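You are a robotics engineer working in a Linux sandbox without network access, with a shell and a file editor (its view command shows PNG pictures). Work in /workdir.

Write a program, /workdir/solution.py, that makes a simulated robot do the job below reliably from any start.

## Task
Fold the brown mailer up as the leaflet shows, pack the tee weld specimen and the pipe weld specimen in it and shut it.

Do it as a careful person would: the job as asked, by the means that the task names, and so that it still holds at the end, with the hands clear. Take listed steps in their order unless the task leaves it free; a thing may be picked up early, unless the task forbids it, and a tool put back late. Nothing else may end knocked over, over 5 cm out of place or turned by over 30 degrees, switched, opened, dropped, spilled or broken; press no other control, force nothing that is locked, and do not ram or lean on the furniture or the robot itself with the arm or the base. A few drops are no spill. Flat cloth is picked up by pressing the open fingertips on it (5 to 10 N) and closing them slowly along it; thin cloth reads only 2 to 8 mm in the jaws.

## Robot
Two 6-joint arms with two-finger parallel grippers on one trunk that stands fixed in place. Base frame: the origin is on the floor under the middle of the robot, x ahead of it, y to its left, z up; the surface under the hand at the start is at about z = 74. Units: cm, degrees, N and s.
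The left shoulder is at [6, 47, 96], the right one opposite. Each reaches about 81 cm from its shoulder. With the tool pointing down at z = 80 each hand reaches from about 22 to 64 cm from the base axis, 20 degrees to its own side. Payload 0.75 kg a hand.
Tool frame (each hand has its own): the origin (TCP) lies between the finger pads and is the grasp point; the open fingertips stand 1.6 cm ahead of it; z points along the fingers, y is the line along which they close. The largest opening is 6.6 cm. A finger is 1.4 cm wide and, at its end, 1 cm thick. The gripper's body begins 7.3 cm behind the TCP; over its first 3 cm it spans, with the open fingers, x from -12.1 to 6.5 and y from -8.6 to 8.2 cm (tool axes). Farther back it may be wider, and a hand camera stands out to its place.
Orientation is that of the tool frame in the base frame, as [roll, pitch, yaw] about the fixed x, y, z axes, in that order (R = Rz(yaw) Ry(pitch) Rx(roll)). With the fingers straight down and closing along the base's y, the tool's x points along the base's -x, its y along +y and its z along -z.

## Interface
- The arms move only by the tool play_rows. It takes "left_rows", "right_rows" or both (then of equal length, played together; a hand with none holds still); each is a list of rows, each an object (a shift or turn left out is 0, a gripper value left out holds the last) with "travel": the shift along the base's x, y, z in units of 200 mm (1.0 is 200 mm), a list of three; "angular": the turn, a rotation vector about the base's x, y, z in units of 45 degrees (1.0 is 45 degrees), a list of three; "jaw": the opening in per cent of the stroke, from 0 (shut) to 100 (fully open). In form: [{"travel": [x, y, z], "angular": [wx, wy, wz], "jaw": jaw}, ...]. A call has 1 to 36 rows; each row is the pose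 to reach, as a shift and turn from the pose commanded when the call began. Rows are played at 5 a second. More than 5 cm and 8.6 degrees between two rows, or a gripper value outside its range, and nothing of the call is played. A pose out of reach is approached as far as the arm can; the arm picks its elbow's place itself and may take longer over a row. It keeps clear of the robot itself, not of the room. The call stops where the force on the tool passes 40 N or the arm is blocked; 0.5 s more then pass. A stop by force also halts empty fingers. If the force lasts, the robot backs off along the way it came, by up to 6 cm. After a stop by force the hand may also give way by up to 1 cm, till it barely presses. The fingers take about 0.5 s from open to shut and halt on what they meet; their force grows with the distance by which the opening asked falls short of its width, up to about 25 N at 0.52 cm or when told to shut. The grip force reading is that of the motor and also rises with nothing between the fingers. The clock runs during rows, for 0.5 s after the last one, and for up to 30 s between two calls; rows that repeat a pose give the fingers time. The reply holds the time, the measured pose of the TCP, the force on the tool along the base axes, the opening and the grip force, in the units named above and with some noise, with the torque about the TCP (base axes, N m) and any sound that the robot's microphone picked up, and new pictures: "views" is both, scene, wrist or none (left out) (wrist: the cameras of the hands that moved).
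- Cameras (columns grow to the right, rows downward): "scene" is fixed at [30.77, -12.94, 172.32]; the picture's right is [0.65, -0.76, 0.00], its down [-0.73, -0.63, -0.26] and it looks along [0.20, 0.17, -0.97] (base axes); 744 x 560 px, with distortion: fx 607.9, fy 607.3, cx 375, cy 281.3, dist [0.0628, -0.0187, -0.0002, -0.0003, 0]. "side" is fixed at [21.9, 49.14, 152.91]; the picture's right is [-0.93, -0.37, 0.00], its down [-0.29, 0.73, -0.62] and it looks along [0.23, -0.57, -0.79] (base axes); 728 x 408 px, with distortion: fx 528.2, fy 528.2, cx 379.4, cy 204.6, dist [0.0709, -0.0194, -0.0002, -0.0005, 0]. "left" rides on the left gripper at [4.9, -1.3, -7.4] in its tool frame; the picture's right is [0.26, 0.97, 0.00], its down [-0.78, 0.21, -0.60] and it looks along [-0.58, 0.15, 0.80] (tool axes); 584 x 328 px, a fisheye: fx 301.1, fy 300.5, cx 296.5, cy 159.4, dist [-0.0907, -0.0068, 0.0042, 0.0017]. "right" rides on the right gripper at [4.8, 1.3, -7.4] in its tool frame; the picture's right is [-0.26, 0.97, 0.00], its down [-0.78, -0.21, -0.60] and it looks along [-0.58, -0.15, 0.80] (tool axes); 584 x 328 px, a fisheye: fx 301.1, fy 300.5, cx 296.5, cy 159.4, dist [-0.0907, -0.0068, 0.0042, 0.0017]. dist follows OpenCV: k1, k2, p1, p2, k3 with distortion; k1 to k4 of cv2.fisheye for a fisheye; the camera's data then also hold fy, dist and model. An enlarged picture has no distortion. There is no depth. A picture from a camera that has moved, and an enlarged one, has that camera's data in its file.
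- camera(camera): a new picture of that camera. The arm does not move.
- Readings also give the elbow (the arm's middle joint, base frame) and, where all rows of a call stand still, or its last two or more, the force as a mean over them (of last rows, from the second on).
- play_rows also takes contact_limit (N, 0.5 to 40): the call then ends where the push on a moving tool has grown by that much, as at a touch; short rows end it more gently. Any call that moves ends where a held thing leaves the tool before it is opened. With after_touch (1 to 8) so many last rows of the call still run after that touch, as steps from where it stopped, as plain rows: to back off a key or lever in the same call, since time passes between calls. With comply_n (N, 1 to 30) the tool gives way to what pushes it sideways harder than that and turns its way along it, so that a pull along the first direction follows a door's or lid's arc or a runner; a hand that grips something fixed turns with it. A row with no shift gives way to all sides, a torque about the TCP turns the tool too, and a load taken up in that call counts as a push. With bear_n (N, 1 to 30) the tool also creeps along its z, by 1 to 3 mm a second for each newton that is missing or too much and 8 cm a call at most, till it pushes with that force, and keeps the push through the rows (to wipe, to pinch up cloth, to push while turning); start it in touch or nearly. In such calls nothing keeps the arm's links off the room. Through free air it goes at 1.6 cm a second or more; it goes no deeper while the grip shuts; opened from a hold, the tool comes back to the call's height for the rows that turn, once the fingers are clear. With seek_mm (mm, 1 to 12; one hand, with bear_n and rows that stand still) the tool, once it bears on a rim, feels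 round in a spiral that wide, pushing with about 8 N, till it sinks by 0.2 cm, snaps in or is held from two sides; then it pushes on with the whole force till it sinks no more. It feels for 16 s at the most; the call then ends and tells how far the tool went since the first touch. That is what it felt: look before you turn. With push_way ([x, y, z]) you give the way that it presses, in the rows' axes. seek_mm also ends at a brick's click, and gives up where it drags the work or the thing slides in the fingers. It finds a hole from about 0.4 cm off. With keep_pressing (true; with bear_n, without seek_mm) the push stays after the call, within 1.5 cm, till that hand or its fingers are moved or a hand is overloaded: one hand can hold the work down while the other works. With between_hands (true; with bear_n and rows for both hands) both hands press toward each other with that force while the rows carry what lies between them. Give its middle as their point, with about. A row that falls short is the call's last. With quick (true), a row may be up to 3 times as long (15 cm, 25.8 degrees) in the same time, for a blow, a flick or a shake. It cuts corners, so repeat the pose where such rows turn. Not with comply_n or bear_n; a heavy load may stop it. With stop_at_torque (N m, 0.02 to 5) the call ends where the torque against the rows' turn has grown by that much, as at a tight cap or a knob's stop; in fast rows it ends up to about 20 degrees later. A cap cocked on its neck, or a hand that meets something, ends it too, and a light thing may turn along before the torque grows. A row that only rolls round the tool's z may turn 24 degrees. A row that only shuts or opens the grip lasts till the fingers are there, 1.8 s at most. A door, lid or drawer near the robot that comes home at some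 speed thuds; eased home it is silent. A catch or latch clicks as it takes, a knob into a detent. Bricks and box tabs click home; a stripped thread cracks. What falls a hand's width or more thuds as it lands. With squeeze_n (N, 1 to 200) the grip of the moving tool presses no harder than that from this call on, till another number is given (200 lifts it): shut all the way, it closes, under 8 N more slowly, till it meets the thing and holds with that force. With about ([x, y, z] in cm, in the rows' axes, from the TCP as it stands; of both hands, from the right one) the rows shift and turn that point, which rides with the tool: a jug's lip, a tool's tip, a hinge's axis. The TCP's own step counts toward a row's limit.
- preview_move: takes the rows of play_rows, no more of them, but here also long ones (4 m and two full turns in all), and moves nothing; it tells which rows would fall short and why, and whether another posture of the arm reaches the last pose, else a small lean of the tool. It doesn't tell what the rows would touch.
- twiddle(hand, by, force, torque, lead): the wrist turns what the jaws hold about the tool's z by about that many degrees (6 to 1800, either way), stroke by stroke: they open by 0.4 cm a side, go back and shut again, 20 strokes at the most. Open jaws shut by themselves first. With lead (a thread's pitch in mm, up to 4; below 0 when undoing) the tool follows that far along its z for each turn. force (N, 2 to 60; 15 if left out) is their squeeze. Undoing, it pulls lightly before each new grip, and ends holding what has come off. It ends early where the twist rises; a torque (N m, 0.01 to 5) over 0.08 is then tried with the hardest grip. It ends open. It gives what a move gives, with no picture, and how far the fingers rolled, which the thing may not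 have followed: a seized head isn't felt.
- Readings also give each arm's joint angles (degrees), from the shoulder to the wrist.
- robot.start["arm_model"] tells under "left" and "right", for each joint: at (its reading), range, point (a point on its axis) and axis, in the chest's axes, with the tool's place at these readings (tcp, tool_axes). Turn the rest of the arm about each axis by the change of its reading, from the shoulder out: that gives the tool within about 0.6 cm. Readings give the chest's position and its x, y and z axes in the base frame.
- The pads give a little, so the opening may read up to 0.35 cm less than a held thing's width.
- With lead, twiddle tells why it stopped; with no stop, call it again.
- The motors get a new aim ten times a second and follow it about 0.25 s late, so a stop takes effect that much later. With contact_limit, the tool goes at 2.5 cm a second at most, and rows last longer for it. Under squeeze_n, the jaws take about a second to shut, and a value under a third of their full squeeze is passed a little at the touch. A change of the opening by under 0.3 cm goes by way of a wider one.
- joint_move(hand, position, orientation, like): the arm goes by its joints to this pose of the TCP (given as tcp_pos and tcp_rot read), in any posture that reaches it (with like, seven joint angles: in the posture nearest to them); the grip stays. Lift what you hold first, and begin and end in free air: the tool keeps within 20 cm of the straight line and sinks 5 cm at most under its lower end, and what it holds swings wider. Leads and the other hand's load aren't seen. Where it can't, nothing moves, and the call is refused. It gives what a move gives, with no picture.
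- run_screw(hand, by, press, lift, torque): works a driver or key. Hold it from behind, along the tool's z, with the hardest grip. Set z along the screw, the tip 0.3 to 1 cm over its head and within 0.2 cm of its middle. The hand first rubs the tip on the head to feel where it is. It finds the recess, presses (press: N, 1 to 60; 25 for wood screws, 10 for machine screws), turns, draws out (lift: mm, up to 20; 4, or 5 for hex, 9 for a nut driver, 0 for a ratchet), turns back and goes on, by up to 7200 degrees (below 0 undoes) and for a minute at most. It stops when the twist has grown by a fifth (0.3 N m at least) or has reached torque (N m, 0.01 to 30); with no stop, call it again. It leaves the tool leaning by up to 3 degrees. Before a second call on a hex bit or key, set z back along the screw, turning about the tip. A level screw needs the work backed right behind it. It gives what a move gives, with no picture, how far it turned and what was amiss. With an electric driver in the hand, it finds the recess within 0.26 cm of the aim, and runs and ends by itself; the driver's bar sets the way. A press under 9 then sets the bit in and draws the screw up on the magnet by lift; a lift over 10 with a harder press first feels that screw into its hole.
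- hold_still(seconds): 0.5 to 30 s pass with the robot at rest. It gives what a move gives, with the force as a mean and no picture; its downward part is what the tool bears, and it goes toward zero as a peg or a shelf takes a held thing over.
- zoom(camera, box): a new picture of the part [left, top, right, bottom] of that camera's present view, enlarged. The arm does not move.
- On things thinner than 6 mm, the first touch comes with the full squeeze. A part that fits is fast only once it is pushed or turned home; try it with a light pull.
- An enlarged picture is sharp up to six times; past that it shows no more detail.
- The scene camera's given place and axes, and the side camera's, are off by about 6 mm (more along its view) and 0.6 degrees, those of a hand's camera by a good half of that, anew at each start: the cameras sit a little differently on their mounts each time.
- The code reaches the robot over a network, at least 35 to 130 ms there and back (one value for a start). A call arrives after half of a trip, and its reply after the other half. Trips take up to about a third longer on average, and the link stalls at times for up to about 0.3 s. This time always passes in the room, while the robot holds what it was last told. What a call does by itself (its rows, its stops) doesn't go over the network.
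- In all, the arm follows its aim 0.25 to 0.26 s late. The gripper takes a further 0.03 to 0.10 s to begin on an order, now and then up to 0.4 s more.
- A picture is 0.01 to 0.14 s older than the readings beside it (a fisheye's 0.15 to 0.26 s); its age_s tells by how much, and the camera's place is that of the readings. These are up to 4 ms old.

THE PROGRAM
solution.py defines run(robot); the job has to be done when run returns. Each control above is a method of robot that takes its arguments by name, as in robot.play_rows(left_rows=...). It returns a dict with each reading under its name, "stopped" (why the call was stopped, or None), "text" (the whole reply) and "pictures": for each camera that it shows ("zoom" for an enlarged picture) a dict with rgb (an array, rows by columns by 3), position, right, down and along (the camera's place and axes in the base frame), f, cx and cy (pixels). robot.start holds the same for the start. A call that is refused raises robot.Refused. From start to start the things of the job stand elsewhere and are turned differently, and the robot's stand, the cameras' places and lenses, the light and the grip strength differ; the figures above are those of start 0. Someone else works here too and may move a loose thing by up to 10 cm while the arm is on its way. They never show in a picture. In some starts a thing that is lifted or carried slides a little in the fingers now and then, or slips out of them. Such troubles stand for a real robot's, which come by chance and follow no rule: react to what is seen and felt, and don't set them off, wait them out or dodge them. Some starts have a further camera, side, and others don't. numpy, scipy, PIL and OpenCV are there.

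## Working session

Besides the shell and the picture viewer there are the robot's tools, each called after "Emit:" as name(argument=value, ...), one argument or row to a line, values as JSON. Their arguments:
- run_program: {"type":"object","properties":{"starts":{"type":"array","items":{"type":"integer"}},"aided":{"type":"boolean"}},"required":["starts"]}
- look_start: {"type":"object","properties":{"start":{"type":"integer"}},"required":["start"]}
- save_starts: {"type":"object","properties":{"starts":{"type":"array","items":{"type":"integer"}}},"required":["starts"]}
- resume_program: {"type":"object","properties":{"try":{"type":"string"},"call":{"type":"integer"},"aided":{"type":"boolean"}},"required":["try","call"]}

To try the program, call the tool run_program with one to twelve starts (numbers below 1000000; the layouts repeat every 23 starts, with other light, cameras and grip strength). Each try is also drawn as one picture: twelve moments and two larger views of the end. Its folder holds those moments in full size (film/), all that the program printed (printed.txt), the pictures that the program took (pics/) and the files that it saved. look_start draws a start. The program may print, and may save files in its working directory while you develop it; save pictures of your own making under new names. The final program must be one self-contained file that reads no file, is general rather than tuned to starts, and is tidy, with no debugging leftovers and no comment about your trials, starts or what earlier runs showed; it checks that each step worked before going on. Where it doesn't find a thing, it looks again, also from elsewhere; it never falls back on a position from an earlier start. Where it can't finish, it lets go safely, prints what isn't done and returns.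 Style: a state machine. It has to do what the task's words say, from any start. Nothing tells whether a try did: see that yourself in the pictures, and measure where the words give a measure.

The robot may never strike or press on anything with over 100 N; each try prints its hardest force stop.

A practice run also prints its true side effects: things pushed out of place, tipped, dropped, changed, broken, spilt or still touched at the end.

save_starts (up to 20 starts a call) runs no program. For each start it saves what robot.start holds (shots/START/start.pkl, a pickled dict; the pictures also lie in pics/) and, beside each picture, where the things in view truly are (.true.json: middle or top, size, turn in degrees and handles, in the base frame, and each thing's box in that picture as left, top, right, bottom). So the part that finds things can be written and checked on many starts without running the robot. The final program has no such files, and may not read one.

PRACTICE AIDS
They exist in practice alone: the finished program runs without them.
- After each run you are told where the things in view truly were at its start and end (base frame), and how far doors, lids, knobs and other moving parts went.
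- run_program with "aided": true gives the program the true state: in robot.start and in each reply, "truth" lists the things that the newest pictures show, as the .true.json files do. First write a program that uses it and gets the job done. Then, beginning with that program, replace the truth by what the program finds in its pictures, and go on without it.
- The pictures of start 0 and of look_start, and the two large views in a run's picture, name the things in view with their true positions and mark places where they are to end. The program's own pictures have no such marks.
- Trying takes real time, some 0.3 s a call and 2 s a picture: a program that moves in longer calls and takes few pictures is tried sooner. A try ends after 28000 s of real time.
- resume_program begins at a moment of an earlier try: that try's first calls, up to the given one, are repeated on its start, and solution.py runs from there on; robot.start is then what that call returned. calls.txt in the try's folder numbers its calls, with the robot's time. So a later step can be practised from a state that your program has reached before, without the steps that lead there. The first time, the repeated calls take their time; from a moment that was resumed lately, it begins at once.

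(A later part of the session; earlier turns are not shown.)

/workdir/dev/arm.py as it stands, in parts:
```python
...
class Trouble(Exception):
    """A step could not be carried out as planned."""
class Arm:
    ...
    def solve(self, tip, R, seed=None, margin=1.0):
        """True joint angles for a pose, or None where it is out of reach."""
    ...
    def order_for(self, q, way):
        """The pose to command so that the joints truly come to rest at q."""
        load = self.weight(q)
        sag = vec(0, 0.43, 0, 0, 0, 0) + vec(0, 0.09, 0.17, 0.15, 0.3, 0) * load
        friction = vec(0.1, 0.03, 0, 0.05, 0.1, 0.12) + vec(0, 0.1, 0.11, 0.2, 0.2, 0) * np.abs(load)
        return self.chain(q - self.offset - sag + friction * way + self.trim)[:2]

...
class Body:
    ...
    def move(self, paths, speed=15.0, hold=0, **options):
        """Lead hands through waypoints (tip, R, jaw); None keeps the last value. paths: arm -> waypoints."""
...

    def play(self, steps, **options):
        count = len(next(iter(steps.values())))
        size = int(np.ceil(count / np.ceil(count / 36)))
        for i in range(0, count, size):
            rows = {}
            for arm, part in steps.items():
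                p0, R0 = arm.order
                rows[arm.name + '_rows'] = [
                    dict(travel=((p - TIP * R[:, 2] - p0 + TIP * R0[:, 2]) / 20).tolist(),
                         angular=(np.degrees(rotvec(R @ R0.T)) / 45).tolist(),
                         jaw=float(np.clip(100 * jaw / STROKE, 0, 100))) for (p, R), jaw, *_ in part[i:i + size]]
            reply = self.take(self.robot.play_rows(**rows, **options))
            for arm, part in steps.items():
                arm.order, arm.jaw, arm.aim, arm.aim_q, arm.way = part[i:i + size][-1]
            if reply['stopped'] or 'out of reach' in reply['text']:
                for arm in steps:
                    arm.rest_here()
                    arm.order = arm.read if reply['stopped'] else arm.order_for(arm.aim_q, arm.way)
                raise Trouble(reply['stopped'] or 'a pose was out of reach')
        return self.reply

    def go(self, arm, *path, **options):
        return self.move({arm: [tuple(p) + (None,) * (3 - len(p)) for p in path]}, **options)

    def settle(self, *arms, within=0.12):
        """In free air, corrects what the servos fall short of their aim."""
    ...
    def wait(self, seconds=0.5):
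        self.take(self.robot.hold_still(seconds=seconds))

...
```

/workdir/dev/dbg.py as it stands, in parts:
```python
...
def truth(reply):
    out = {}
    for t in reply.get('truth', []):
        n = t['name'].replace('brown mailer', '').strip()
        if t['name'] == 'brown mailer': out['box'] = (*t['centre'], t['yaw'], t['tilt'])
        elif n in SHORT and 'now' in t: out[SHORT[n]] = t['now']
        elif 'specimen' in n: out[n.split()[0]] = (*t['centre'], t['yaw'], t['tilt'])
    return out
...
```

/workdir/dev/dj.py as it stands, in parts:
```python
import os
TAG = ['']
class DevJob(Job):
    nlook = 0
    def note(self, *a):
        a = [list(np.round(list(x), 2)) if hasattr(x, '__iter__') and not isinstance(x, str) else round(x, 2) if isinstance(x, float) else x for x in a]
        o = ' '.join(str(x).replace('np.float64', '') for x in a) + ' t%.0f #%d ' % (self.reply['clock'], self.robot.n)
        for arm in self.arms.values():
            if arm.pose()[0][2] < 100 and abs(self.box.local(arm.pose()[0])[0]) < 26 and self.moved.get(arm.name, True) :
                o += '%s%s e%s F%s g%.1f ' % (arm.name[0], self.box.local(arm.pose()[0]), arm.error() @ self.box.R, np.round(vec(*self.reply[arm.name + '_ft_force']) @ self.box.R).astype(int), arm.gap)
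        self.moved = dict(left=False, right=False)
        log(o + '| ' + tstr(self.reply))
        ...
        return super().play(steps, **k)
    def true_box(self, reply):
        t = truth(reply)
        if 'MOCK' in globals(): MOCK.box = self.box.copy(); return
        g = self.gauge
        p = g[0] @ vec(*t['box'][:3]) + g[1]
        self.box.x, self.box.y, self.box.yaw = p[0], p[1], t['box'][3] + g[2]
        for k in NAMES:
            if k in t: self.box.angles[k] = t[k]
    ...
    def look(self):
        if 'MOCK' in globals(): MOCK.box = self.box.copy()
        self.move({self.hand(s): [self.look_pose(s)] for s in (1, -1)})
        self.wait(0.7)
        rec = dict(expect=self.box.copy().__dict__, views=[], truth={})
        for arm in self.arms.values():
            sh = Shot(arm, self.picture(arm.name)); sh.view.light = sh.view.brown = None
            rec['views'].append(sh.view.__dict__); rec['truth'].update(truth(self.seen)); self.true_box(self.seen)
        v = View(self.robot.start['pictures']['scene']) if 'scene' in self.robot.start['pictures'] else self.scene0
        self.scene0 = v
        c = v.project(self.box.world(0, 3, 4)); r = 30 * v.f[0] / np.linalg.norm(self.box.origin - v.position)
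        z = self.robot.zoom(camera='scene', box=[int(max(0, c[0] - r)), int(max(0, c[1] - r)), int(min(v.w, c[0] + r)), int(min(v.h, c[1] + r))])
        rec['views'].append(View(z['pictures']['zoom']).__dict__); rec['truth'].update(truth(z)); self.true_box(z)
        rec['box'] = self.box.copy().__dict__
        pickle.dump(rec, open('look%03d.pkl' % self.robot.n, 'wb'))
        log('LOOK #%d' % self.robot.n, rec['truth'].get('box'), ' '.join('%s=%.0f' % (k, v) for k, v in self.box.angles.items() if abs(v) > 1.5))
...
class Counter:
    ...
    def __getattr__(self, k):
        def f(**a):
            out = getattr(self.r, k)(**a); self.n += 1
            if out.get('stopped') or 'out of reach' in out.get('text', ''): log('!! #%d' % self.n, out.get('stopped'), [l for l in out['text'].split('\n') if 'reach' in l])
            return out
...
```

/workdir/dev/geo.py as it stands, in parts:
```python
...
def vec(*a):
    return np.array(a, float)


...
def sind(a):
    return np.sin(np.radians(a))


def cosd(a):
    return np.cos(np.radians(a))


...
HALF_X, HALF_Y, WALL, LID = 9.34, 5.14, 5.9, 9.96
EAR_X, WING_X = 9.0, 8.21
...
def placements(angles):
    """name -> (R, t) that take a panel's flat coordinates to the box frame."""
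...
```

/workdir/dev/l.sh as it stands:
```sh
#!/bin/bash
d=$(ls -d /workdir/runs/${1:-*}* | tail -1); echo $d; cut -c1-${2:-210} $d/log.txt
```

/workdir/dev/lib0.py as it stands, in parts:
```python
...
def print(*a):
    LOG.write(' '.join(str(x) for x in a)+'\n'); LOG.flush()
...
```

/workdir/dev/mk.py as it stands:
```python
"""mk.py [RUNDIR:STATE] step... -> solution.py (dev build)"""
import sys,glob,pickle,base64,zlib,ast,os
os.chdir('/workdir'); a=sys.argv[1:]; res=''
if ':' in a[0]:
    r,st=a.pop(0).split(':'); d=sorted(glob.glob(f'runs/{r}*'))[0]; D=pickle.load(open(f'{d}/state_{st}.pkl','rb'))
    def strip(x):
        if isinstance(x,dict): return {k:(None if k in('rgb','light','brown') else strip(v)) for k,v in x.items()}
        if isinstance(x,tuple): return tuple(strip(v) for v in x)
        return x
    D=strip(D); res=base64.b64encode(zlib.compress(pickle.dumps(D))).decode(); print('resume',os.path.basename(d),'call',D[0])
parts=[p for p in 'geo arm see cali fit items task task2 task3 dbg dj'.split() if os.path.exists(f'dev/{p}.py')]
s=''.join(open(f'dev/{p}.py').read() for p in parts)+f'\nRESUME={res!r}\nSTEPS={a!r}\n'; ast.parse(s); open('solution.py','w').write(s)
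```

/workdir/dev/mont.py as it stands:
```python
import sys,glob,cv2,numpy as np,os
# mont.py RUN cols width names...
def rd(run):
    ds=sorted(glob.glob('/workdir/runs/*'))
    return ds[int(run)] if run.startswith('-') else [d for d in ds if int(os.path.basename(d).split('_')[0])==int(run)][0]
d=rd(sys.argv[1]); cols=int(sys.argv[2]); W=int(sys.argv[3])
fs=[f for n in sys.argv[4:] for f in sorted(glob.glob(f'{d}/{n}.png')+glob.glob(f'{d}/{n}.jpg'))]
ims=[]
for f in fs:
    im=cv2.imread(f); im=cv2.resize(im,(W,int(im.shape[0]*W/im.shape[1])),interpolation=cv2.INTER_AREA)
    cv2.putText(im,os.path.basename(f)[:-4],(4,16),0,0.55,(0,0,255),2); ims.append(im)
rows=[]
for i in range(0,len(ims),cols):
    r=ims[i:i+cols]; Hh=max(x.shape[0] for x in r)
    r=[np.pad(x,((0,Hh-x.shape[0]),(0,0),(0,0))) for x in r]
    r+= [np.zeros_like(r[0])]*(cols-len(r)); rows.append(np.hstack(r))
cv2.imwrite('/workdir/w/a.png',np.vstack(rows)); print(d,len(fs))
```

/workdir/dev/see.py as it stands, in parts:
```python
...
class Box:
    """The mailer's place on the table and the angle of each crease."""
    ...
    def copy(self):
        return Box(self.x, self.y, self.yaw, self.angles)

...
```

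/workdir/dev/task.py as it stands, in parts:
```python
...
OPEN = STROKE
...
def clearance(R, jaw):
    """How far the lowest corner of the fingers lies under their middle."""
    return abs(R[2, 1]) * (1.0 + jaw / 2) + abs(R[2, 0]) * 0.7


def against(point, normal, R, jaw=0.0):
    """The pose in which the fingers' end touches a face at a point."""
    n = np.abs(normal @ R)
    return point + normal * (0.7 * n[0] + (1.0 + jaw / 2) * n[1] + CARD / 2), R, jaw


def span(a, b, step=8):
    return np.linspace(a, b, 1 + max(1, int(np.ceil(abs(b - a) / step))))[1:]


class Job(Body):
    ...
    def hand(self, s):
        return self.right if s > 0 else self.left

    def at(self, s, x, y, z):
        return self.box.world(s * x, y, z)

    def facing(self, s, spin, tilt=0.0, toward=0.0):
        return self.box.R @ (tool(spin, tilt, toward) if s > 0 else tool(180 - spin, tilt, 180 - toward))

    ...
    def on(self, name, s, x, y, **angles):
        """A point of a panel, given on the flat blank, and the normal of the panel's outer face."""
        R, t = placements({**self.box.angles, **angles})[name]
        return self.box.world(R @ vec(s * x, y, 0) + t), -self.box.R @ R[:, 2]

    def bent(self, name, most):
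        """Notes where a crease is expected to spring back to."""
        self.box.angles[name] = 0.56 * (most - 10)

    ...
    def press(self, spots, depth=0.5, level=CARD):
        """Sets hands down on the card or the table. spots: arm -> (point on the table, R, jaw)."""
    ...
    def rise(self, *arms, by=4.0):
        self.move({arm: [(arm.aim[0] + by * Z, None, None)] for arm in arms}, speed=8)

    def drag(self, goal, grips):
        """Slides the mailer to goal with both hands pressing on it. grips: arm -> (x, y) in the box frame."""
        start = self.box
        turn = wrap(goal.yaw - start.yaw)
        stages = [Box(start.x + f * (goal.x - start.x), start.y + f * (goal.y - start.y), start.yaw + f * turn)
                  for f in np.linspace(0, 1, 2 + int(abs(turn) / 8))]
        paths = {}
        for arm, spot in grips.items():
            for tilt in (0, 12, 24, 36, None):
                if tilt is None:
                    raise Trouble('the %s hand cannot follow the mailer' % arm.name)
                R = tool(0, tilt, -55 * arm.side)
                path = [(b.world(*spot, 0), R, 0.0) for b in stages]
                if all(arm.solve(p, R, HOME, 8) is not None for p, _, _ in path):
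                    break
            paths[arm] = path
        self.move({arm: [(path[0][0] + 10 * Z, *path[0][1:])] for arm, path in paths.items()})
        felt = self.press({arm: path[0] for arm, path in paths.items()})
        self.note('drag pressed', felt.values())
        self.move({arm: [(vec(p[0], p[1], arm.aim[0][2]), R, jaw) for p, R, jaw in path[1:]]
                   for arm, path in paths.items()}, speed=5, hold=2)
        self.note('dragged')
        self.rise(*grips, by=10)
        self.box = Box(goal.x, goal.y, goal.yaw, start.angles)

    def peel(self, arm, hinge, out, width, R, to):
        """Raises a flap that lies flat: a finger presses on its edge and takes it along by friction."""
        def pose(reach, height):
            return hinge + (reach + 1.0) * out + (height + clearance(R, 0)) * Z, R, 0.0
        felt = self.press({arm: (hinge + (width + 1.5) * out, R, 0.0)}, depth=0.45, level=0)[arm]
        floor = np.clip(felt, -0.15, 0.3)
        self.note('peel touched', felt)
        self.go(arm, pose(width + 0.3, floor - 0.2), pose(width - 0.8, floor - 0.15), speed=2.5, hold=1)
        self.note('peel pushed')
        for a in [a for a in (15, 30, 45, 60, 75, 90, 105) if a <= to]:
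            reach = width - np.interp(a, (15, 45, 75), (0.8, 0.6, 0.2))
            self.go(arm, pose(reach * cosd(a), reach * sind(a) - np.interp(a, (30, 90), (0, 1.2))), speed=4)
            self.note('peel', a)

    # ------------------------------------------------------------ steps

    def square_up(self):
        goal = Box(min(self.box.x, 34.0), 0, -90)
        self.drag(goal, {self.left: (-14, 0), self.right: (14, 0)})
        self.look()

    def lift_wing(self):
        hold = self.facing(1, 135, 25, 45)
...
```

```bash
cd /workdir; cat > dev/task2.py <<'E'
    def holding(self, name, s, x, y, jaw, **angles):
        """The pose of fingers that hold a side flap from its free edge, the overhang toward the lid."""
        R = self.box.R @ placements({**self.box.angles, **angles})[name][0]
        return self.on(name, s, x, y, **angles)[0], R @ np.array([-Y, -s * Z * -1, -s * X]).T, jaw

    def lift_lid(self, most=108):
        hold = self.facing(-1, 40, 26, 105)
        spot = self.at(1, -6.5, -3.2, 0)

        def pose(back, wing, jaw, out=0.0):
            tip, R, _ = self.holding('wingR', 1, WING_X + 2.9, 16.8 + back / 400, jaw, back=back, wingR=wing)
            return tip + out * (self.box.R @ X), R, jaw
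        start = pose(0, 52, 4.0, 3.0)
        self.move({self.left: [(spot + 8 * Z, hold, 0)], self.right: [(start[0] + 7 * Z, *start[1:])]})
        self.note('holder', self.press({self.left: (spot, hold, 0)}).values())
        self.go(self.right, (start[0] + 0.5 * Z,))
        self.settle(self.right)
        self.go(self.right, pose(0, 52, 4.0, 2.0), pose(0, 52, 4.0), pose(0, 52, 0), speed=5, hold=2, squeeze_n=10)
        self.note('wing gripped')
        for a, b in ((0, 15), (15, 40), (40, 70), (70, most)):
            self.go(self.right, *[pose(c, np.interp(c, (8, 75), (52, -14)), 0) for c in span(a, b, 5)], speed=12)
            self.box.angles.update(back=b, wingR=np.interp(b, (8, 75), (52, -14)))
            self.note('lid', b)
        self.go(self.right, *[pose(c, -3, 0) for c in span(most, 58)], speed=12)
        self.bent('back', most)
        self.box.angles['wingR'] = 0
        self.go(self.right, pose(57, -3, 3.0), pose(57, -3, 3.0, 6), squeeze_n=200)
        self.note('let go')
        self.rise(self.left, by=8)
        self.look()

    def hold_flap(self, s):
        """Presses a side flap on the table with open fingers."""
        arm, R, spot = self.hand(s), self.facing(s, 0, 18, 180), self.at(s, 18.2, 0, 0)
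        self.go(arm, (spot + 8 * Z, R, OPEN))
        self.note('holder', self.press({arm: (spot, R, OPEN)}).values())

    def fold_back(self, most=163):
        self.hold_flap(-1)

        def pose(back, off=0.0):
            R = self.facing(1, 180, np.interp(back, (70, 110, 150), (80, 60, 30)), 180)
            point, normal = self.on('lid', 1, 6.0, HALF_Y + np.interp(back, (90, 150), (15.5, 13.5)), back=back, lid=0)
            return against(point + off * normal, normal, R)
        now = self.box.angles['back']
        start = pose(now, 1.5)
        outside = start[0] + self.box.R @ vec(12, 0, 0)
        self.go(self.right, (outside + 3 * Z, start[1], 0), (outside,), start)
        for a, b in ((now, 80), (80, 110), (110, 140), (140, most)):
            self.go(self.right, *[pose(c) for c in span(a, b)], speed=10)
            self.box.angles['back'] = b
            self.note('back', b)
        self.go(self.right, *[pose(c) for c in span(most, 75)], speed=12)
        self.bent('back', most)
        self.go(self.right, (self.right.aim[0] + self.box.R @ vec(12, 0, 0),))
        self.note('let go')
        self.rise(self.left, by=8)
        self.look()

    def shift_out(self):
        self.drag(Box(39.5, 0, -90), {self.left: (-17, 0), self.right: (17, 0)})
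        self.look()
E
python3 - <<'E'
import numpy as np
X,Y,Z=np.eye(3)
for s in (1,-1): print(np.linalg.det(np.array([-Y, -s * Z * -1, -s * X]).T))
E
sed -i 's/np.array(\[-Y, -s \* Z \* -1, -s \* X\]).T/np.array([-Y, s * Z, -s * X]).T/' dev/task2.py
python3 dev/mk.py 017:lift_wing lift_lid fold_back; python3 dev/mock.py 14; tail -3 w/mock/log.txt | cut -c1-200
```

```text
1.0
1.0
resume 017_start14 call 100
calls 136 pictures 6 time 64

lift_lid: r.tip/wingR -0.5#111(0.1); 
fold_back: r.root/wingR 0.2#125(0.6); r.tip/lid -0.0#125(1.0); r.tip/tuck -0.1#125(1.0); 
let go t56 #130 r[18.   10.33 14.75] e[ 0. -0. -0.] F[0 0 0] g0.0 | (36.5, -0.2, 74.1, -88.0, 0) 
LOOK #136 (36.5, -0.2, 74.1, -88.0, 0) back=86
== done fold_back call 136 t 63.800000000000004
```

Emit:
resume_program(
  try="017_start14",
  call=100,
  aided=true,
)

```text
start 14: the program ran to its end; ended at 221 s after 37 calls; force stops 0; side effects: none; picture: runs/019_start14/film.png
truly, at the start (base frame, cm): brown mailer middle [36.5, -0.2, 74.1], turned -88.0 degrees; tee weld specimen middle [54.1, -17.2, 74.8], turned -37.0 degrees; brown mailer inside top [36.9, -0.1, 74.3], turned -88.0 degrees; pipe weld specimen middle [53.1, 17.1, 74.8], turned 166.0 degrees; brown mailer left outer wall middle [36.0, 12.1, 74.1], turned to -0.0 degrees (shut 90.0, open 0.0); brown mailer left wall top middle [35.9, 15.4, 74.1], turned to -0.0 degrees (shut 90.0, open 0.0); brown mailer left back ear middle [44.0, 11.4, 74.1], turned to 0.0 degrees (shut 90.0, open 0.0); brown mailer left inner wall middle [35.8, 18.6, 74.1], turned to -0.0 degrees (shut 90.0, open 0.0); brown mailer left front ear middle [28.1, 10.8, 74.1], turned to -0.0 degrees (shut 90.0, open 0.0); brown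 mailer left lid wing middle [52.2, 10.8, 74.1], turned to 0.0 degrees (shut 90.0, open 0.0); brown mailer back wall middle [44.6, 0.2, 74.1], turned to -0.0 degrees (shut 90.0, open 0.0); brown mailer front wall middle [28.5, -0.5, 74.1], turned to -0.0 degrees (shut 90.0, open 0.0); brown mailer right front ear middle [29.0, -11.7, 74.1], turned to -0.0 degrees (shut 90.0, open 0.0); brown mailer right wall top middle [37.1, -15.7, 74.1], turned to -0.0 degrees (shut 90.0, open 0.0); brown mailer right inner wall middle [37.3, -18.9, 74.1], turned to -0.0 degrees (shut 90.0, open 0.0); brown mailer lid middle [52.6, 0.5, 74.1], turned to -0.0 degrees (shut 90.0, open 0.0)
truly, at the end (base frame, cm): brown mailer middle [35.4, -0.3, 74.2], turned -87.0 degrees; tee weld specimen middle [54.1, -17.2, 74.8], turned -37.0 degrees; brown mailer inside top [35.8, -0.3, 74.3], turned -87.0 degrees; pipe weld specimen middle [53.1, 17.1, 74.8], turned 166.0 degrees; brown mailer right inner wall middle [36.4, -19.1, 74.2], turned to -0.0 degrees (shut 90.0, open 0.0); brown mailer left inner wall middle [34.5, 18.4, 74.1], turned to 0.4 degrees (shut 90.0, open 0.0); brown mailer right wall top middle [36.2, -15.9, 74.2], turned to 0.4 degrees (shut 90.0, open 0.0); brown mailer left wall top middle [34.6, 15.2, 74.2], turned to -0.3 degrees (shut 90.0, open 0.0); brown mailer right outer wall middle [36.1, -12.6, 74.2], turned to 0.0 degrees (shut 90.0, open 0.0); brown mailer right front ear middle [28.1, -12.0, 74.2], turned to 0.1 degrees (shut 90.0, open 0.0); brown mailer left outer wall middle [34.8, 11.9, 74.2], turned to -0.1 degrees (shut 90.0, open 0.0); brown mailer left front ear middle [26.9, 10.5, 74.3], turned to 1.4 degrees (shut 90.0, open 0.0); brown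 mailer right back ear middle [43.2, -11.2, 76.1], turned to 0.1 degrees (shut 90.0, open 0.0); brown mailer right lid wing middle [49.0, -10.0, 81.7], turned to 4.2 degrees (shut 90.0, open 0.0); brown mailer left back ear middle [42.1, 11.3, 76.0], turned to -1.4 degrees (shut 90.0, open 0.0); brown mailer left lid wing middle [48.0, 10.7, 81.6], turned to 1.3 degrees (shut 90.0, open 0.0)
truly, parts that move: brown mailer left outer wall turns from 90 (shut) to 0 (open) degrees: -0 at the start, -0.1 to 3.9 on the way, -0.1 at the end; brown mailer left wall top turns from 90 (shut) to 0 (open) degrees: -0 at the start, -0.4 to 0.6 on the way, -0.3 at the end; brown mailer left back ear turns from 90 (shut) to 0 (open) degrees: 0 at the start, -1.5 to 1.8 on the way, -1.4 at the end; brown mailer left inner wall turns from 90 (shut) to 0 (open) degrees: -0 at the start, -0 to 0.5 on the way, 0.4 at the end; brown mailer left front ear turns from 90 (shut) to 0 (open) degrees: -0 at the start, -0 to 3.1 on the way, 1.4 at the end; brown mailer left lid wing turns from 90 (shut) to 0 (open) degrees: 0 at the start, 0 to 1.3 on the way, 1.3 at the end; brown mailer back wall turns from 90 (shut) to 0 (open) degrees: -0 at the start, -0.1 to 98 on the way, 42.8 at the end; brown mailer front wall turns from 90 (shut) to 0 (open) degrees: -0 at the start, -0 to 9 on the way, 1.2 at the end
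```

```bash
cd /workdir; dev/l.sh
```

```text
/workdir/runs/019_start14
holder [(-0.04)] t155 #104 l[-6.39 -3.12  0.63] e[0.11 0.08 0.46] F[-9 -5 11] g0.0 r[12.97 16.84  9.35] e[-0.02  0.04 -0.03] F[  5 -10   2] g4.0 | (35.1, 0.1, 74.1, -88.0, 0) wingR=24
wing gripped t162 #107 r[10.11 17.08  2.34] e[ 0.11  0.28 -0.04] F[ 5 -8  4] g0.4 | (35.4, 0.1, 74.2, -86.0, 0) wingR=46
lid 15 t164 #108 r[10.46 16.14  4.9 ] e[ 0.21  0.23 -0.2 ] F[-7 15 -7] g0.2 | (35.2, 0.0, 74.4, -87.0, 3) front=3 back=6 lid=4 wingR=45
lid 40 t167 #109 r[11.46 14.17  8.47] e[0.53 0.67 0.04] F[0 4 2] g0.2 | (35.1, -0.2, 75.0, -88.0, 9) front=9 back=17 lid=11 wingR=22 outerL=2
lid 70 t170 #110 r[11.91 10.46 11.19] e[0.83 0.84 0.14] F[ 5 -7  7] g0.2 | (35.0, -0.3, 74.8, -89.0, 7) front=7 back=52 lid=10 wingR=-8 outerL=2
lid 108 t173 #111 r[11.7   3.14 11.72] e[0.68 1.02 0.07] F[ 0 11 -9] g0.2 | (35.1, -0.3, 74.4, -88.0, 3) front=3 back=98 wingR=-13
let go t178 #113 r[17.27 11.95  9.84] e[ 0.17  0.25 -0.07] F[ -2  10 -10] g3.0 | (35.3, -0.2, 74.1, -87.0, 0) back=44 wingR=4
LOOK #119 (35.2, -0.1, 74.2, -87.0, 0) back=55 wingR=4
== done lift_lid call 119 t 185.7
holder [(0.15)] t197 #124 l[-18.04   0.11   0.51] e[0.16 0.11 0.65] F[-10  -8  21] g6.6 r[21.62 -4.92 19.32] e[-0.19  0.16  0.32] F[-1  3 -3] g6.3 | (35.3, -0.2, 74.2, -87.0, 0) back=44
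back 80 t202 #126 r[ 7.51 10.8  15.72] e[1.51 1.81 0.57] F[ 2 11 -2] g0.0 | (35.4, -0.3, 74.7, -87.0, 3) back=66 lid=2 wingR=4 fearL=2 outerL=3
back 110 t204 #127 r[ 7.17  3.07 15.86] e[1.17 1.85 1.42] F[0 5 2] g0.0 | (35.4, -0.3, 74.2, -87.0, 0) back=68 wingR=4
back 140 t206 #128 r[ 5.91 -4.91  9.87] e[-0.09 -0.13  0.09] F[ 8 -6  2] g0.0 | (35.4, -0.3, 74.2, -87.0, 0) back=43
back 163 t208 #129 r[ 5.87 -7.52  4.9 ] e[-0.13  0.05  0.19] F[-1  2  5] g0.0 | (35.4, -0.3, 74.2, -87.0, 0) 
let go t212 #131 r[18.11 10.53 14.73] e[ 0.11  0.21 -0.02] F[-2 11 -8] g0.0 | (35.4, -0.4, 74.2, -87.0, 0) back=43 wingR=4
LOOK #137 (35.4, -0.3, 74.2, -87.0, 0) back=86 wingR=4
== done fold_back call 137 t 221.0
```

```bash
cd /workdir; ls runs/019_start14/film; python3 dev/mont.py 19 3 500 'film/0[6-9]*' 'film/1*'; tail -14 runs/019_start14/calls.txt | cut -c1-150
```

```text
00_146s.png
01_154s.png
02_154s.png
03_164s.png
04_177s.png
05_186s.png
06_186s.png
07_197s.png
08_208s.png
09_220s.png
10_220s.png
11_221s.png
/workdir/runs/019_start14 6
124 197.0 s play_rows
125 200.8 s play_rows
126 202.4 s play_rows
127 204.1 s play_rows
128 206.3 s play_rows
129 207.7 s play_rows
130 210.5 s play_rows
131 211.9 s play_rows
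132 213.6 s play_rows
133 219.7 s play_rows
134 221.0 s hold_still
135 221.1 s camera
136 221.2 s camera
137 221.3 s zoom
```

View /workdir/w/a.png

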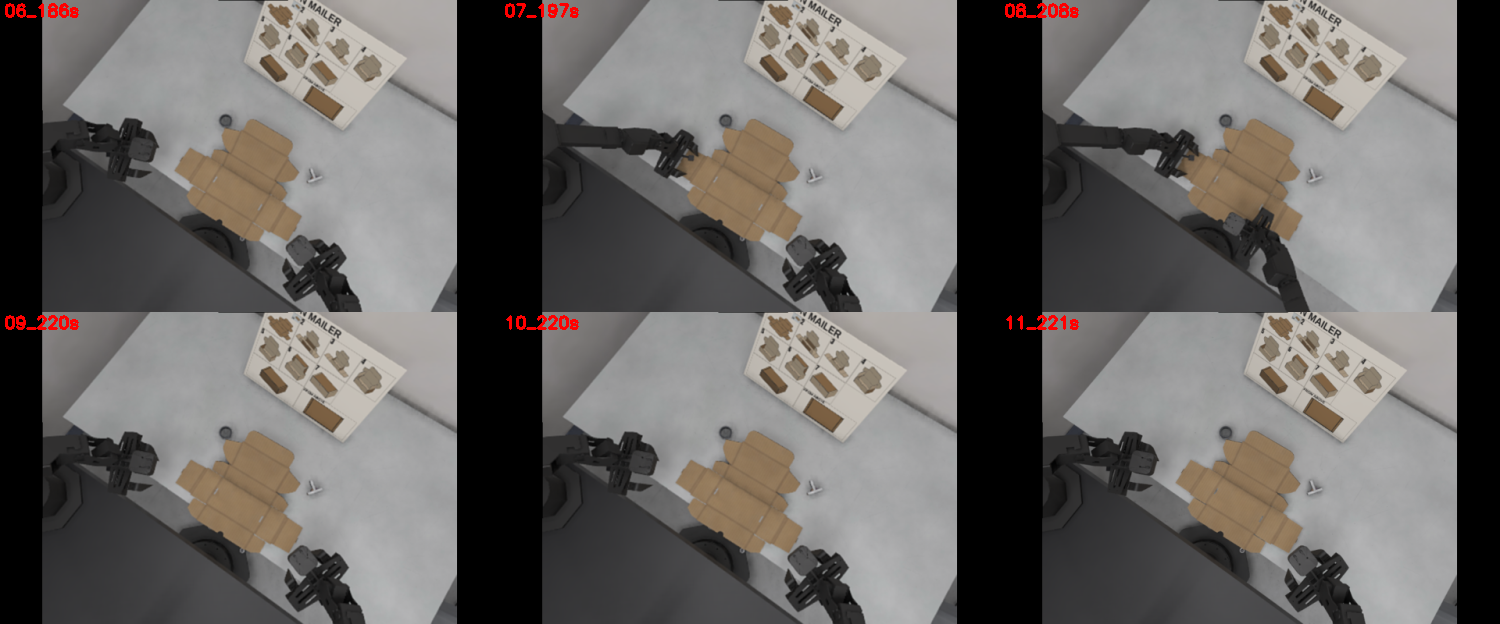

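```bash
cd /workdir; python3 - <<'E'
s=open('/workdir/dev/dj.py').read()
s=s.replace("out = getattr(self.r, k)(**a); self.n += 1\n","out = getattr(self.r, k)(**a); self.n += 1; LATEST.update(truth(out))\n")
s=s.replace("TAG = ['']\n","TAG = ['']; LATEST = {}\n").replace("    def true_box(self, reply):\n        t = truth(reply)\n","    def true_box(self, reply):\n        t = LATEST\n")
s=s.replace("rec['box'] = self.box.copy().__dict__","rec['box'] = self.box.copy().__dict__; rec['latest'] = dict(LATEST)")
open('/workdir/dev/dj.py','w').write(s)
s=open('/workdir/dev/task2.py').read()
s=s.replace("        now = self.box.angles['back']\n        start = pose(now, 1.5)","        now = 44\n        start = pose(now, 2.5)")
s=s.replace("np.interp(back, (90, 150), (15.5, 13.5))","np.interp(back, (90, 150), (15.0, 13.5))").replace("self.on('lid', 1, 6.0,","self.on('lid', 1, 5.0,")
open('/workdir/dev/task2.py','w').write(s)
E
python3 dev/mk.py 019:lift_lid fold_back; python3 dev/mock.py 14; tail -1 w/mock/log.txt | cut -c1-200
```

```text
resume 019_start14 call 119
calls 136 pictures 3 time 31

fold_back: r.rail/wingR 0.3#124(1.0); r.root/tuck 0.1#125(1.0); r.root/wingR -0.2#125(1.0); r.tip/lid -0.2#125(1.0); r.tip/tuck -0.2#125(1.0); r.tip/wingR -0.0#125(1.0); r.root/lid -0.1#125(1.0); 
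== done fold_back call 136 t 31.400000000000002
```

Emit:
resume_program(
  try="019_start14",
  call=119,
  aided=true,
)

```text
start 14: the program ran to its end; ended at 224 s after 20 calls; force stops 0; side effects: none; picture: runs/020_start14/film.png
truly, at the start (base frame, cm): brown mailer middle [36.5, -0.2, 74.1], turned -88.0 degrees; tee weld specimen middle [54.1, -17.2, 74.8], turned -37.0 degrees; brown mailer inside top [36.9, -0.1, 74.3], turned -88.0 degrees; pipe weld specimen middle [53.1, 17.1, 74.8], turned 166.0 degrees; brown mailer left outer wall middle [36.0, 12.1, 74.1], turned to -0.0 degrees (shut 90.0, open 0.0); brown mailer left wall top middle [35.9, 15.4, 74.1], turned to -0.0 degrees (shut 90.0, open 0.0); brown mailer left back ear middle [44.0, 11.4, 74.1], turned to 0.0 degrees (shut 90.0, open 0.0); brown mailer left inner wall middle [35.8, 18.6, 74.1], turned to -0.0 degrees (shut 90.0, open 0.0); brown mailer left front ear middle [28.1, 10.8, 74.1], turned to -0.0 degrees (shut 90.0, open 0.0); brown mailer left lid wing middle [52.2, 10.8, 74.1], turned to 0.0 degrees (shut 90.0, open 0.0); brown mailer back wall middle [44.6, 0.2, 74.1], turned to -0.0 degrees (shut 90.0, open 0.0); brown mailer front wall middle [28.5, -0.5, 74.1], turned to -0.0 degrees (shut 90.0, open 0.0); brown mailer right front ear middle [29.0, -11.7, 74.1], turned to -0.0 degrees (shut 90.0, open 0.0); brown mailer right wall top middle [37.1, -15.7, 74.1], turned to -0.0 degrees (shut 90.0, open 0.0); brown mailer right inner wall middle [37.3, -18.9, 74.1], turned to -0.0 degrees (shut 90.0, open 0.0); brown mailer lid middle [52.6, 0.5, 74.1], turned to -0.0 degrees (shut 90.0, open 0.0)
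truly, at the end (base frame, cm): brown mailer middle [34.9, -0.5, 74.2], turned -89.0 degrees; tee weld specimen middle [54.1, -17.2, 74.8], turned -37.0 degrees; brown mailer inside top [35.3, -0.4, 74.3], turned -89.0 degrees; pipe weld specimen middle [53.1, 17.1, 74.8], turned 166.0 degrees; brown mailer right lid wing middle [42.9, -10.6, 84.7], turned to 0.2 degrees (shut 90.0, open 0.0); brown mailer left lid wing middle [42.4, 10.1, 84.7], turned to 1.3 degrees (shut 90.0, open 0.0); brown mailer right inner wall middle [35.3, -19.2, 74.2], turned to -0.0 degrees (shut 90.0, open 0.0); brown mailer left inner wall middle [34.5, 18.3, 74.1], turned to 0.6 degrees (shut 90.0, open 0.0); brown mailer right wall top middle [35.2, -16.0, 74.2], turned to 0.4 degrees (shut 90.0, open 0.0); brown mailer left wall top middle [34.5, 15.1, 74.2], turned to -0.6 degrees (shut 90.0, open 0.0); brown mailer right outer wall middle [35.1, -12.7, 74.2], turned to 0.1 degrees (shut 90.0, open 0.0); brown mailer right back ear middle [41.3, -11.6, 76.8], turned to -1.0 degrees (shut 90.0, open 0.0); brown mailer left outer wall middle [34.6, 11.8, 74.2], turned to 0.0 degrees (shut 90.0, open 0.0); brown mailer left front ear middle [26.7, 10.6, 74.3], turned to 1.2 degrees (shut 90.0, open 0.0); brown mailer right front ear middle [27.1, -11.9, 74.2], turned to 0.1 degrees (shut 90.0, open 0.0); brown mailer left back ear middle [40.8, 10.9, 76.8], turned to -1.0 degrees (shut 90.0, open 0.0)
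truly, parts that move: brown mailer left outer wall turns from 90 (shut) to 0 (open) degrees: -0 at the start, -0.1 to 1.6 on the way, 0 at the end; brown mailer left wall top turns from 90 (shut) to 0 (open) degrees: -0 at the start, -0.6 to 1.8 on the way, -0.6 at the end; brown mailer left back ear turns from 90 (shut) to 0 (open) degrees: 0 at the start, -4.1 to 1.4 on the way, -1 at the end; brown mailer left inner wall turns from 90 (shut) to 0 (open) degrees: -0 at the start, -0 to 1.5 on the way, 0.6 at the end; brown mailer left front ear turns from 90 (shut) to 0 (open) degrees: -0 at the start, -0 to 1.2 on the way, 1.2 at the end; brown mailer left lid wing turns from 90 (shut) to 0 (open) degrees: 0 at the start, 0 to 1.3 on the way, 1.3 at the end; brown mailer back wall turns from 90 (shut) to 0 (open) degrees: -0 at the start, -0 to 134.2 on the way, 67.7 at the end; brown mailer front wall turns from 90 (shut) to 0 (open) degrees: -0 at the start, -0 to 9 on the way, 1.2 at the end
```

```bash
cd /workdir; dev/l.sh
```

```text
/workdir/runs/020_start14
holder [(0.15)] t199 #126 l[-18.14   0.04   0.51] e[0.06 0.04 0.65] F[-10  -9  21] g6.6 r[21.62 -4.96 19.41] e[-0.19  0.12  0.41] F[-2  2 -2] g6.4 | (35.2, -0.2, 74.2, -87.0, 0) back=44
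back 80 t205 #128 r[ 5.04  9.06 14.59] e[ 0.04  0.16 -0.06] F[-4 12 -8] g0.0 | (35.2, -0.3, 75.0, -87.0, 4) back=82 lid=4 wingR=4 outerL=2
back 110 t206 #129 r[ 5.17  1.73 14.18] e[0.17 0.41 0.05] F[-6 10 -7] g0.0 | (35.1, -0.3, 75.3, -88.0, 5) back=110 lid=6 wingR=10 outerL=2 topL=2
back 140 t209 #130 r[ 5.16 -4.39  9.83] e[0.16 0.33 0.1 ] F[ 8 -6  4] g0.0 | (35.0, -0.4, 74.2, -88.0, 0) back=134 lid=5 wingR=5
back 163 t210 #131 r[ 4.98 -6.7   5.22] e[-0.02  0.87  0.51] F[-1  4  6] g0.0 | (34.9, -0.4, 74.2, -89.0, 0) lid=35 wingR=5 bearL=-4
let go t214 #133 r[17.07 10.37 14.28] e[0.07 0.17 0.02] F[-3 11 -8] g0.0 | (34.9, -0.5, 74.2, -89.0, 0) lid=14
LOOK #139 (34.9, -0.5, 74.2, -89.0, 0) back=68 lid=14
== done fold_back call 139 t 223.4
```

```bash
cd /workdir; python3 - <<'E'
s=open('/workdir/dev/task2.py').read()
s=s.replace("Box(39.5, 0, -90)","Box(41, 0, -90)")
s+='''
    def hold_floor(self, s, x, y, spin, tilt, toward):
        arm, R, spot = self.hand(s), self.facing(s, spin, tilt, toward), self.at(s, x, y, 0)
        self.go(arm, (spot - 12 * R[:, 2], R, 0.0))
        self.note('holder', self.press({arm: (spot, R, 0.0)}).values())

    def fold_front(self, most=165):
        self.hold_floor(-1, 4, 1.8, 30, 28, 165)
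        R = self.facing(1, 180, 19, 200)
        self.go(self.right, (self.at(1, 5.5, -12.5, 8), R, 0))
        self.peel(self.right, self.at(1, 5.5, -HALF_Y, 0), -self.box.R @ Y, WALL, R, 90)
        self.box.angles['front'] = 80

        def pose(front, off=0.0):
            R = self.facing(1, 180, np.interp(front, (60, 100, 150), (19, 35, 22)), np.interp(front, (60, 100, 150), (200, 125, 135)))
            point, normal = self.on('front', 1, 5.5, -HALF_Y - 4.6, front=front)
            return against(point + off * normal, normal, R)
        self.go(self.right, (self.at(1, 5.5, -13, 4.5),), pose(45, 1.5), speed=8)
        self.note('backed off')
        for a, b in ((45, 90), (90, 120), (120, 135), (135, 150), (150, most)):
            self.go(self.right, *[pose(c) for c in span(a, b)], speed=8)
            self.box.angles['front'] = b
            self.note('front', b)
        self.wait(8)
        self.note('waited')
        self.go(self.right, *[pose(c) for c in span(most, 60)], speed=12)
        self.bent('front', most)
        self.note('let go')
        self.rise(self.right, by=6)
        self.go(self.left, (self.left.aim[0] - 12 * self.left.aim[1][:, 2],))
        self.look()
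'''
open('/workdir/dev/task2.py','w').write(s)
E
python3 dev/mk.py 020:fold_back shift_out fold_front; python3 dev/mock.py 14; tail -1 w/mock/log.txt | cut -c1-200
```

```text
resume 020_start14 call 139
calls 180 pictures 6 time 63

shift_out: r.root/wingR 0.4#144(0.6); l.rail/wingL -0.8#144(0.8); r.rail/wingR -0.9#144(0.8); r.motor/wingR -0.4#144(0.8); r.rail/lid -0.1#144(0.8); 
fold_front: l.rail/tuck -0.1#152(0.8); l.rail/lid -0.7#154(0.8); r.tip/front -0.1#165(1.0); l.rail/fearL -0.0#167(0.2); l.root/front -0.0#170(0.5); l.fish/r.bulky 0.5#171(1.0); l.tip/front -0.2#173(0.1); l.rail/wingL 0.0#175(0.2); 
== done fold_front call 180 t 63.4
```

```bash
cd /workdir; python3 - <<'E'
s=open('/workdir/dev/task2.py').read()
s=s.replace("self.hold_floor(-1, 4, 1.8, 30, 28, 165)","self.box.angles['back'] = 44\n        self.hold_floor(-1, 4.5, 2.6, 270, 25, 190)")
s=s.replace("R = self.facing(1, 180, 19, 200)","R = self.facing(1, 0, 19, 200)").replace("self.facing(1, 180, np.interp(front, (60, 100, 150), (19, 35, 22)), np.interp(front, (60, 100, 150), (200, 125, 135)))","self.facing(1, np.interp(front, (60, 100), (0, 30)), np.interp(front, (60, 100, 150), (19, 35, 22)), np.interp(front, (60, 100, 150), (200, 125, 135)))")
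open('/workdir/dev/task2.py','w').write(s)
s=open('/workdir/dev/task.py').read()
s=s.replace("""        self.rise(*grips, by=10)
        self.box = Box(goal.x, goal.y, goal.yaw, start.angles)
""","""        self.box = Box(goal.x, goal.y, goal.yaw, start.angles)
        self.rise(*grips, by=10)
""")
open('/workdir/dev/task.py','w').write(s)
E
python3 dev/mk.py 019:lift_lid shift_out fold_front; python3 dev/mock.py 14; tail -1 w/mock/log.txt | cut -c1-200
```

```text
resume 019_start14 call 119
calls 160 pictures 6 time 69

fold_front: r.tip/front -0.1#145(1.0); 
== done fold_front call 160 t 68.60000000000001
```

Emit:
resume_program(
  try="019_start14",
  call=119,
  aided=true,
)

```text
start 14: the program ran to its end; ended at 266 s after 44 calls; force stops 0; side effects: none; picture: runs/021_start14/film.png
truly, at the start (base frame, cm): brown mailer middle [36.5, -0.2, 74.1], turned -88.0 degrees; tee weld specimen middle [54.1, -17.2, 74.8], turned -37.0 degrees; brown mailer inside top [36.9, -0.1, 74.3], turned -88.0 degrees; pipe weld specimen middle [53.1, 17.1, 74.8], turned 166.0 degrees; brown mailer left outer wall middle [36.0, 12.1, 74.1], turned to -0.0 degrees (shut 90.0, open 0.0); brown mailer left wall top middle [35.9, 15.4, 74.1], turned to -0.0 degrees (shut 90.0, open 0.0); brown mailer left back ear middle [44.0, 11.4, 74.1], turned to 0.0 degrees (shut 90.0, open 0.0); brown mailer left inner wall middle [35.8, 18.6, 74.1], turned to -0.0 degrees (shut 90.0, open 0.0); brown mailer left front ear middle [28.1, 10.8, 74.1], turned to -0.0 degrees (shut 90.0, open 0.0); brown mailer left lid wing middle [52.2, 10.8, 74.1], turned to 0.0 degrees (shut 90.0, open 0.0); brown mailer back wall middle [44.6, 0.2, 74.1], turned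 to -0.0 degrees (shut 90.0, open 0.0); brown mailer front wall middle [28.5, -0.5, 74.1], turned to -0.0 degrees (shut 90.0, open 0.0); brown mailer right front ear middle [29.0, -11.7, 74.1], turned to -0.0 degrees (shut 90.0, open 0.0); brown mailer right wall top middle [37.1, -15.7, 74.1], turned to -0.0 degrees (shut 90.0, open 0.0); brown mailer right inner wall middle [37.3, -18.9, 74.1], turned to -0.0 degrees (shut 90.0, open 0.0); brown mailer lid middle [52.6, 0.5, 74.1], turned to -0.0 degrees (shut 90.0, open 0.0)
truly, at the end (base frame, cm): brown mailer middle [40.0, -0.4, 74.1], turned -88.0 degrees; tee weld specimen middle [54.1, -17.2, 74.8], turned -37.0 degrees; brown mailer inside top [40.4, -0.4, 74.3], turned -88.0 degrees; pipe weld specimen middle [53.1, 17.1, 74.8], turned 166.0 degrees; brown mailer left inner wall middle [39.5, 18.4, 74.2], turned to 0.2 degrees (shut 90.0, open 0.0); brown mailer right inner wall middle [40.5, -19.2, 74.2], turned to 0.1 degrees (shut 90.0, open 0.0); brown mailer left wall top middle [39.6, 15.2, 74.2], turned to -0.3 degrees (shut 90.0, open 0.0); brown mailer right wall top middle [40.5, -16.0, 74.2], turned to -0.1 degrees (shut 90.0, open 0.0); brown mailer right outer wall middle [40.4, -12.7, 74.2], turned to 0.0 degrees (shut 90.0, open 0.0); brown mailer right front ear middle [32.4, -11.9, 74.2], turned to 0.1 degrees (shut 90.0, open 0.0); brown mailer left outer wall middle [39.7, 11.9, 74.2], turned to 0.1 degrees (shut 90.0, open 0.0); brown mailer left front ear middle [31.8, 10.6, 74.2], turned to 0.9 degrees (shut 90.0, open 0.0); brown mailer left back ear middle [47.0, 11.0, 76.0], turned to 1.2 degrees (shut 90.0, open 0.0); brown mailer right back ear middle [47.6, -11.5, 76.0],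 turned to 0.0 degrees (shut 90.0, open 0.0); brown mailer right lid wing middle [53.7, -10.4, 81.3], turned to 4.3 degrees (shut 90.0, open 0.0); brown mailer left lid wing middle [53.2, 10.3, 81.2], turned to 1.2 degrees (shut 90.0, open 0.0)
truly, parts that move: brown mailer left outer wall turns from 90 (shut) to 0 (open) degrees: -0 at the start, -0 to 0.7 on the way, 0.1 at the end; brown mailer left wall top turns from 90 (shut) to 0 (open) degrees: -0 at the start, -0.4 to 0.6 on the way, -0.3 at the end; brown mailer left back ear turns from 90 (shut) to 0 (open) degrees: 0 at the start, 0 to 1.3 on the way, 1.2 at the end; brown mailer left inner wall turns from 90 (shut) to 0 (open) degrees: -0 at the start, -0 to 0.5 on the way, 0.2 at the end; brown mailer left front ear turns from 90 (shut) to 0 (open) degrees: -0 at the start, -0 to 1 on the way, 0.9 at the end; brown mailer left lid wing turns from 90 (shut) to 0 (open) degrees: 0 at the start, 0 to 1.3 on the way, 1.2 at the end; brown mailer back wall turns from 90 (shut) to 0 (open) degrees: -0 at the start, -0 to 40.5 on the way, 40.1 at the end; brown mailer front wall turns from 90 (shut) to 0 (open) degrees: -0 at the start, -0 to 1 on the way, 0.9 at the end
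```

```bash
cd /workdir; dev/l.sh
```

```text
/workdir/runs/021_start14
drag pressed [(0.11), (0.0)] t194 #124 l[-16.97   0.05   0.26] e[0.03 0.05 0.61] F[-11  -9  22] g0.0 r[16.96 -0.04  0.15] e[-0.04 -0.04  0.5 ] F[ 4 -6 16] g0.0 | (35.2, -0.2, 74.2, -87.0, 0) wingR=4
dragged t196 #125 l[-16.36   5.38   0.29] e[ 0.99 -0.57  0.64] F[ -7 -12  17] g0.0 r[16.4   4.42  0.14] e[-0.22 -0.12  0.49] F[  8 -13  12] g0.0 | (39.8, -0.2, 74.2, -89.0, 0) wingR=4
LOOK #131 (39.8, -0.2, 74.2, -89.0, 0) back=55 wingR=4
== done shift_out call 131 t 202.8
holder [(0.01)] t213 #136 l[-4.34  2.74  0.63] e[0.16 0.14 0.51] F[-8 -8  9] g0.0 r[21.32 -4.03 19.08] e[ 0.08 -0.02  0.08] F[-4  6 -1] g6.6 | (39.9, -0.3, 74.1, -89.0, 0) back=40 wingR=4
peel touched -0.2 t224 #141 r[  5.52 -12.56   0.12] e[ 0.02 -0.02  0.25] F[12 -6 14] g0.0 | (39.9, -0.4, 74.1, -89.0, 0) back=40
peel pushed t225 #142 r[  5.52 -12.54   0.12] e[ 0.02 -1.3   0.09] F[ 19 -15  20] g0.0 | (39.9, -0.4, 74.1, -89.0, 0) back=40
peel 15 t226 #143 r[  5.63 -11.31   1.32] e[ 0.13 -0.24 -0.32] F[ 2 -1 -6] g0.0 | (40.1, -0.5, 74.1, -88.0, 0) back=40
peel 30 t227 #144 r[  5.61 -10.79   2.58] e[ 0.11 -0.15 -0.35] F[ 0 -1 -7] g0.0 | (40.1, -0.5, 74.1, -88.0, 0) back=40
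peel 45 t228 #145 r[  5.59 -10.     3.39] e[ 0.09 -0.11 -0.39] F[ 0 -1 -8] g0.0 | (40.1, -0.5, 74.1, -88.0, 0) back=40
peel 60 t229 #146 r[ 5.57 -9.01  4.18] e[ 0.07 -0.12 -0.3 ] F[ 1  0 -6] g0.0 | (40.1, -0.5, 74.1, -88.0, 0) back=40
peel 75 t230 #147 r[ 5.6  -7.79  4.69] e[ 0.1  -0.17 -0.24] F[ 8 -8  2] g0.0 | (40.1, -0.5, 74.1, -88.0, 0) back=40
peel 90 t231 #148 r[ 5.52 -6.23  4.62] e[ 0.02 -0.09 -0.2 ] F[10 -7  2] g0.0 | (40.1, -0.5, 74.1, -88.0, 0) back=40
backed off t234 #149 r[  5.74 -10.22   1.41] e[ 0.24 -0.16 -0.26] F[ 7 -6  4] g0.0 | (40.1, -0.5, 74.1, -88.0, 0) back=40
front 90 t237 #150 r[ 5.37 -6.38  4.51] e[-0.13 -0.02 -0.18] F[-9  8 -6] g0.0 | (40.1, -0.5, 74.1, -88.0, 0) back=40
front 120 t239 #151 r[ 5.63 -3.62  4.21] e[ 0.13 -0.06 -0.28] F[ 8 -5  3] g0.0 | (40.1, -0.5, 74.1, -88.0, 0) back=40
front 135 t240 #152 r[ 5.54 -2.47  3.54] e[ 0.04 -0.13 -0.26] F[10 -7  3] g0.0 | (40.1, -0.5, 74.1, -88.0, 0) back=40
front 150 t241 #153 r[ 5.64 -1.51  2.47] e[ 0.14 -0.15 -0.27] F[ 9 -7  2] g0.0 | (40.1, -0.5, 74.1, -88.0, 0) back=40
front 165 t242 #154 r[ 5.54 -1.01  1.37] e[ 0.04 -0.22 -0.27] F[ 8 -8  4] g0.0 | (40.1, -0.5, 74.1, -88.0, 0) back=40
waited t251 #155 | (40.1, -0.5, 74.1, -88.0, 0) back=40
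let go t255 #156 r[ 5.58 -8.42  3.29] e[ 0.08 -0.11 -0.29] F[ 9 -8  2] g0.0 | (40.1, -0.5, 74.1, -88.0, 0) back=40
LOOK #163 (40.0, -0.4, 74.1, -88.0, 0) back=40 wingR=4
== done fold_front call 163 t 265.6
```

```bash
cd /workdir; python3 - <<'E'
s=open('/workdir/dev/arm.py').read()
s=s.replace('''    def play(self, steps''','''    def creep(self, arm, shift, rows):
        """Shifts a hand slowly and evenly, taking up the joints' friction on the way."""
        (tip, R), q0, way0 = arm.aim, arm.aim_q, arm.way
        q = arm.solve(tip + shift, R)
        if q is None:
            raise Trouble('the %s hand cannot reach %s' % (arm.name, np.round(tip + shift, 1)))
        way = np.where(np.abs(q - q0) > 0.05, np.sign(q - q0), way0)
        return self.play({arm: [(arm.order_for(q0 + f * (q - q0), way0 + f * (way - way0)), arm.jaw,
                                 (tip + f * shift, R), q0 + f * (q - q0), way) for f in np.linspace(0, 1, rows + 1)[1:]]})

    def play(self, steps''')
open('/workdir/dev/arm.py','w').write(s)
s=open('/workdir/dev/task.py').read()
i=s.index("    def peel("); j=s.index("    # ------------------------------------------------------------ steps")
s=s[:i]+'''    def peel(self, arm, hinge, out, width, R, to, preload=1.4):
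        """Raises a flap that lies flat: a finger presses on its edge and takes it along by friction."""
        felt = self.press({arm: (hinge + (width + 1.45) * out, R, 0.0)}, depth=0.5, level=0)[arm]
        ground = np.clip(felt, -0.3, 0.3) + clearance(R, 0)
        self.note('peel touched', felt)
        self.go(arm, (arm.aim[0] - (0.45 + preload) * out,), speed=5)
        self.note('peel pushed')
        for k in range(3):
            self.creep(arm, 0.3 * Z, 6)
            self.note('creep')
        for a in span(5, to, 15):
            height = width * sind(min(a, 62)) - np.interp(a, (62, 90), (0, 0.6))
            self.go(arm, (hinge + (width * cosd(a) + 1.0 - preload) * out + (height + ground) * Z,), speed=4)
            self.note('peel', a)

'''+s[j:]
open('/workdir/dev/task.py','w').write(s)
s=open('/workdir/dev/task2.py').read()
s=s.replace("self.box.angles['back'] = 44\n        ","").replace("WALL, R, 90)","WALL, R, 80)")
open('/workdir/dev/task2.py','w').write(s)
E
python3 dev/mk.py 021:shift_out fold_front; python3 dev/mock.py 14; tail -1 w/mock/log.txt | cut -c1-200
```

```text
resume 021_start14 call 131
calls 163 pictures 3 time 58

fold_front: l.fish/wingL 0.1#135(0.8); l.fish/lid 0.5#135(0.8); r.tip/front -0.5#148(1.0); 
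== done fold_front call 163 t 58.399999999999984
```

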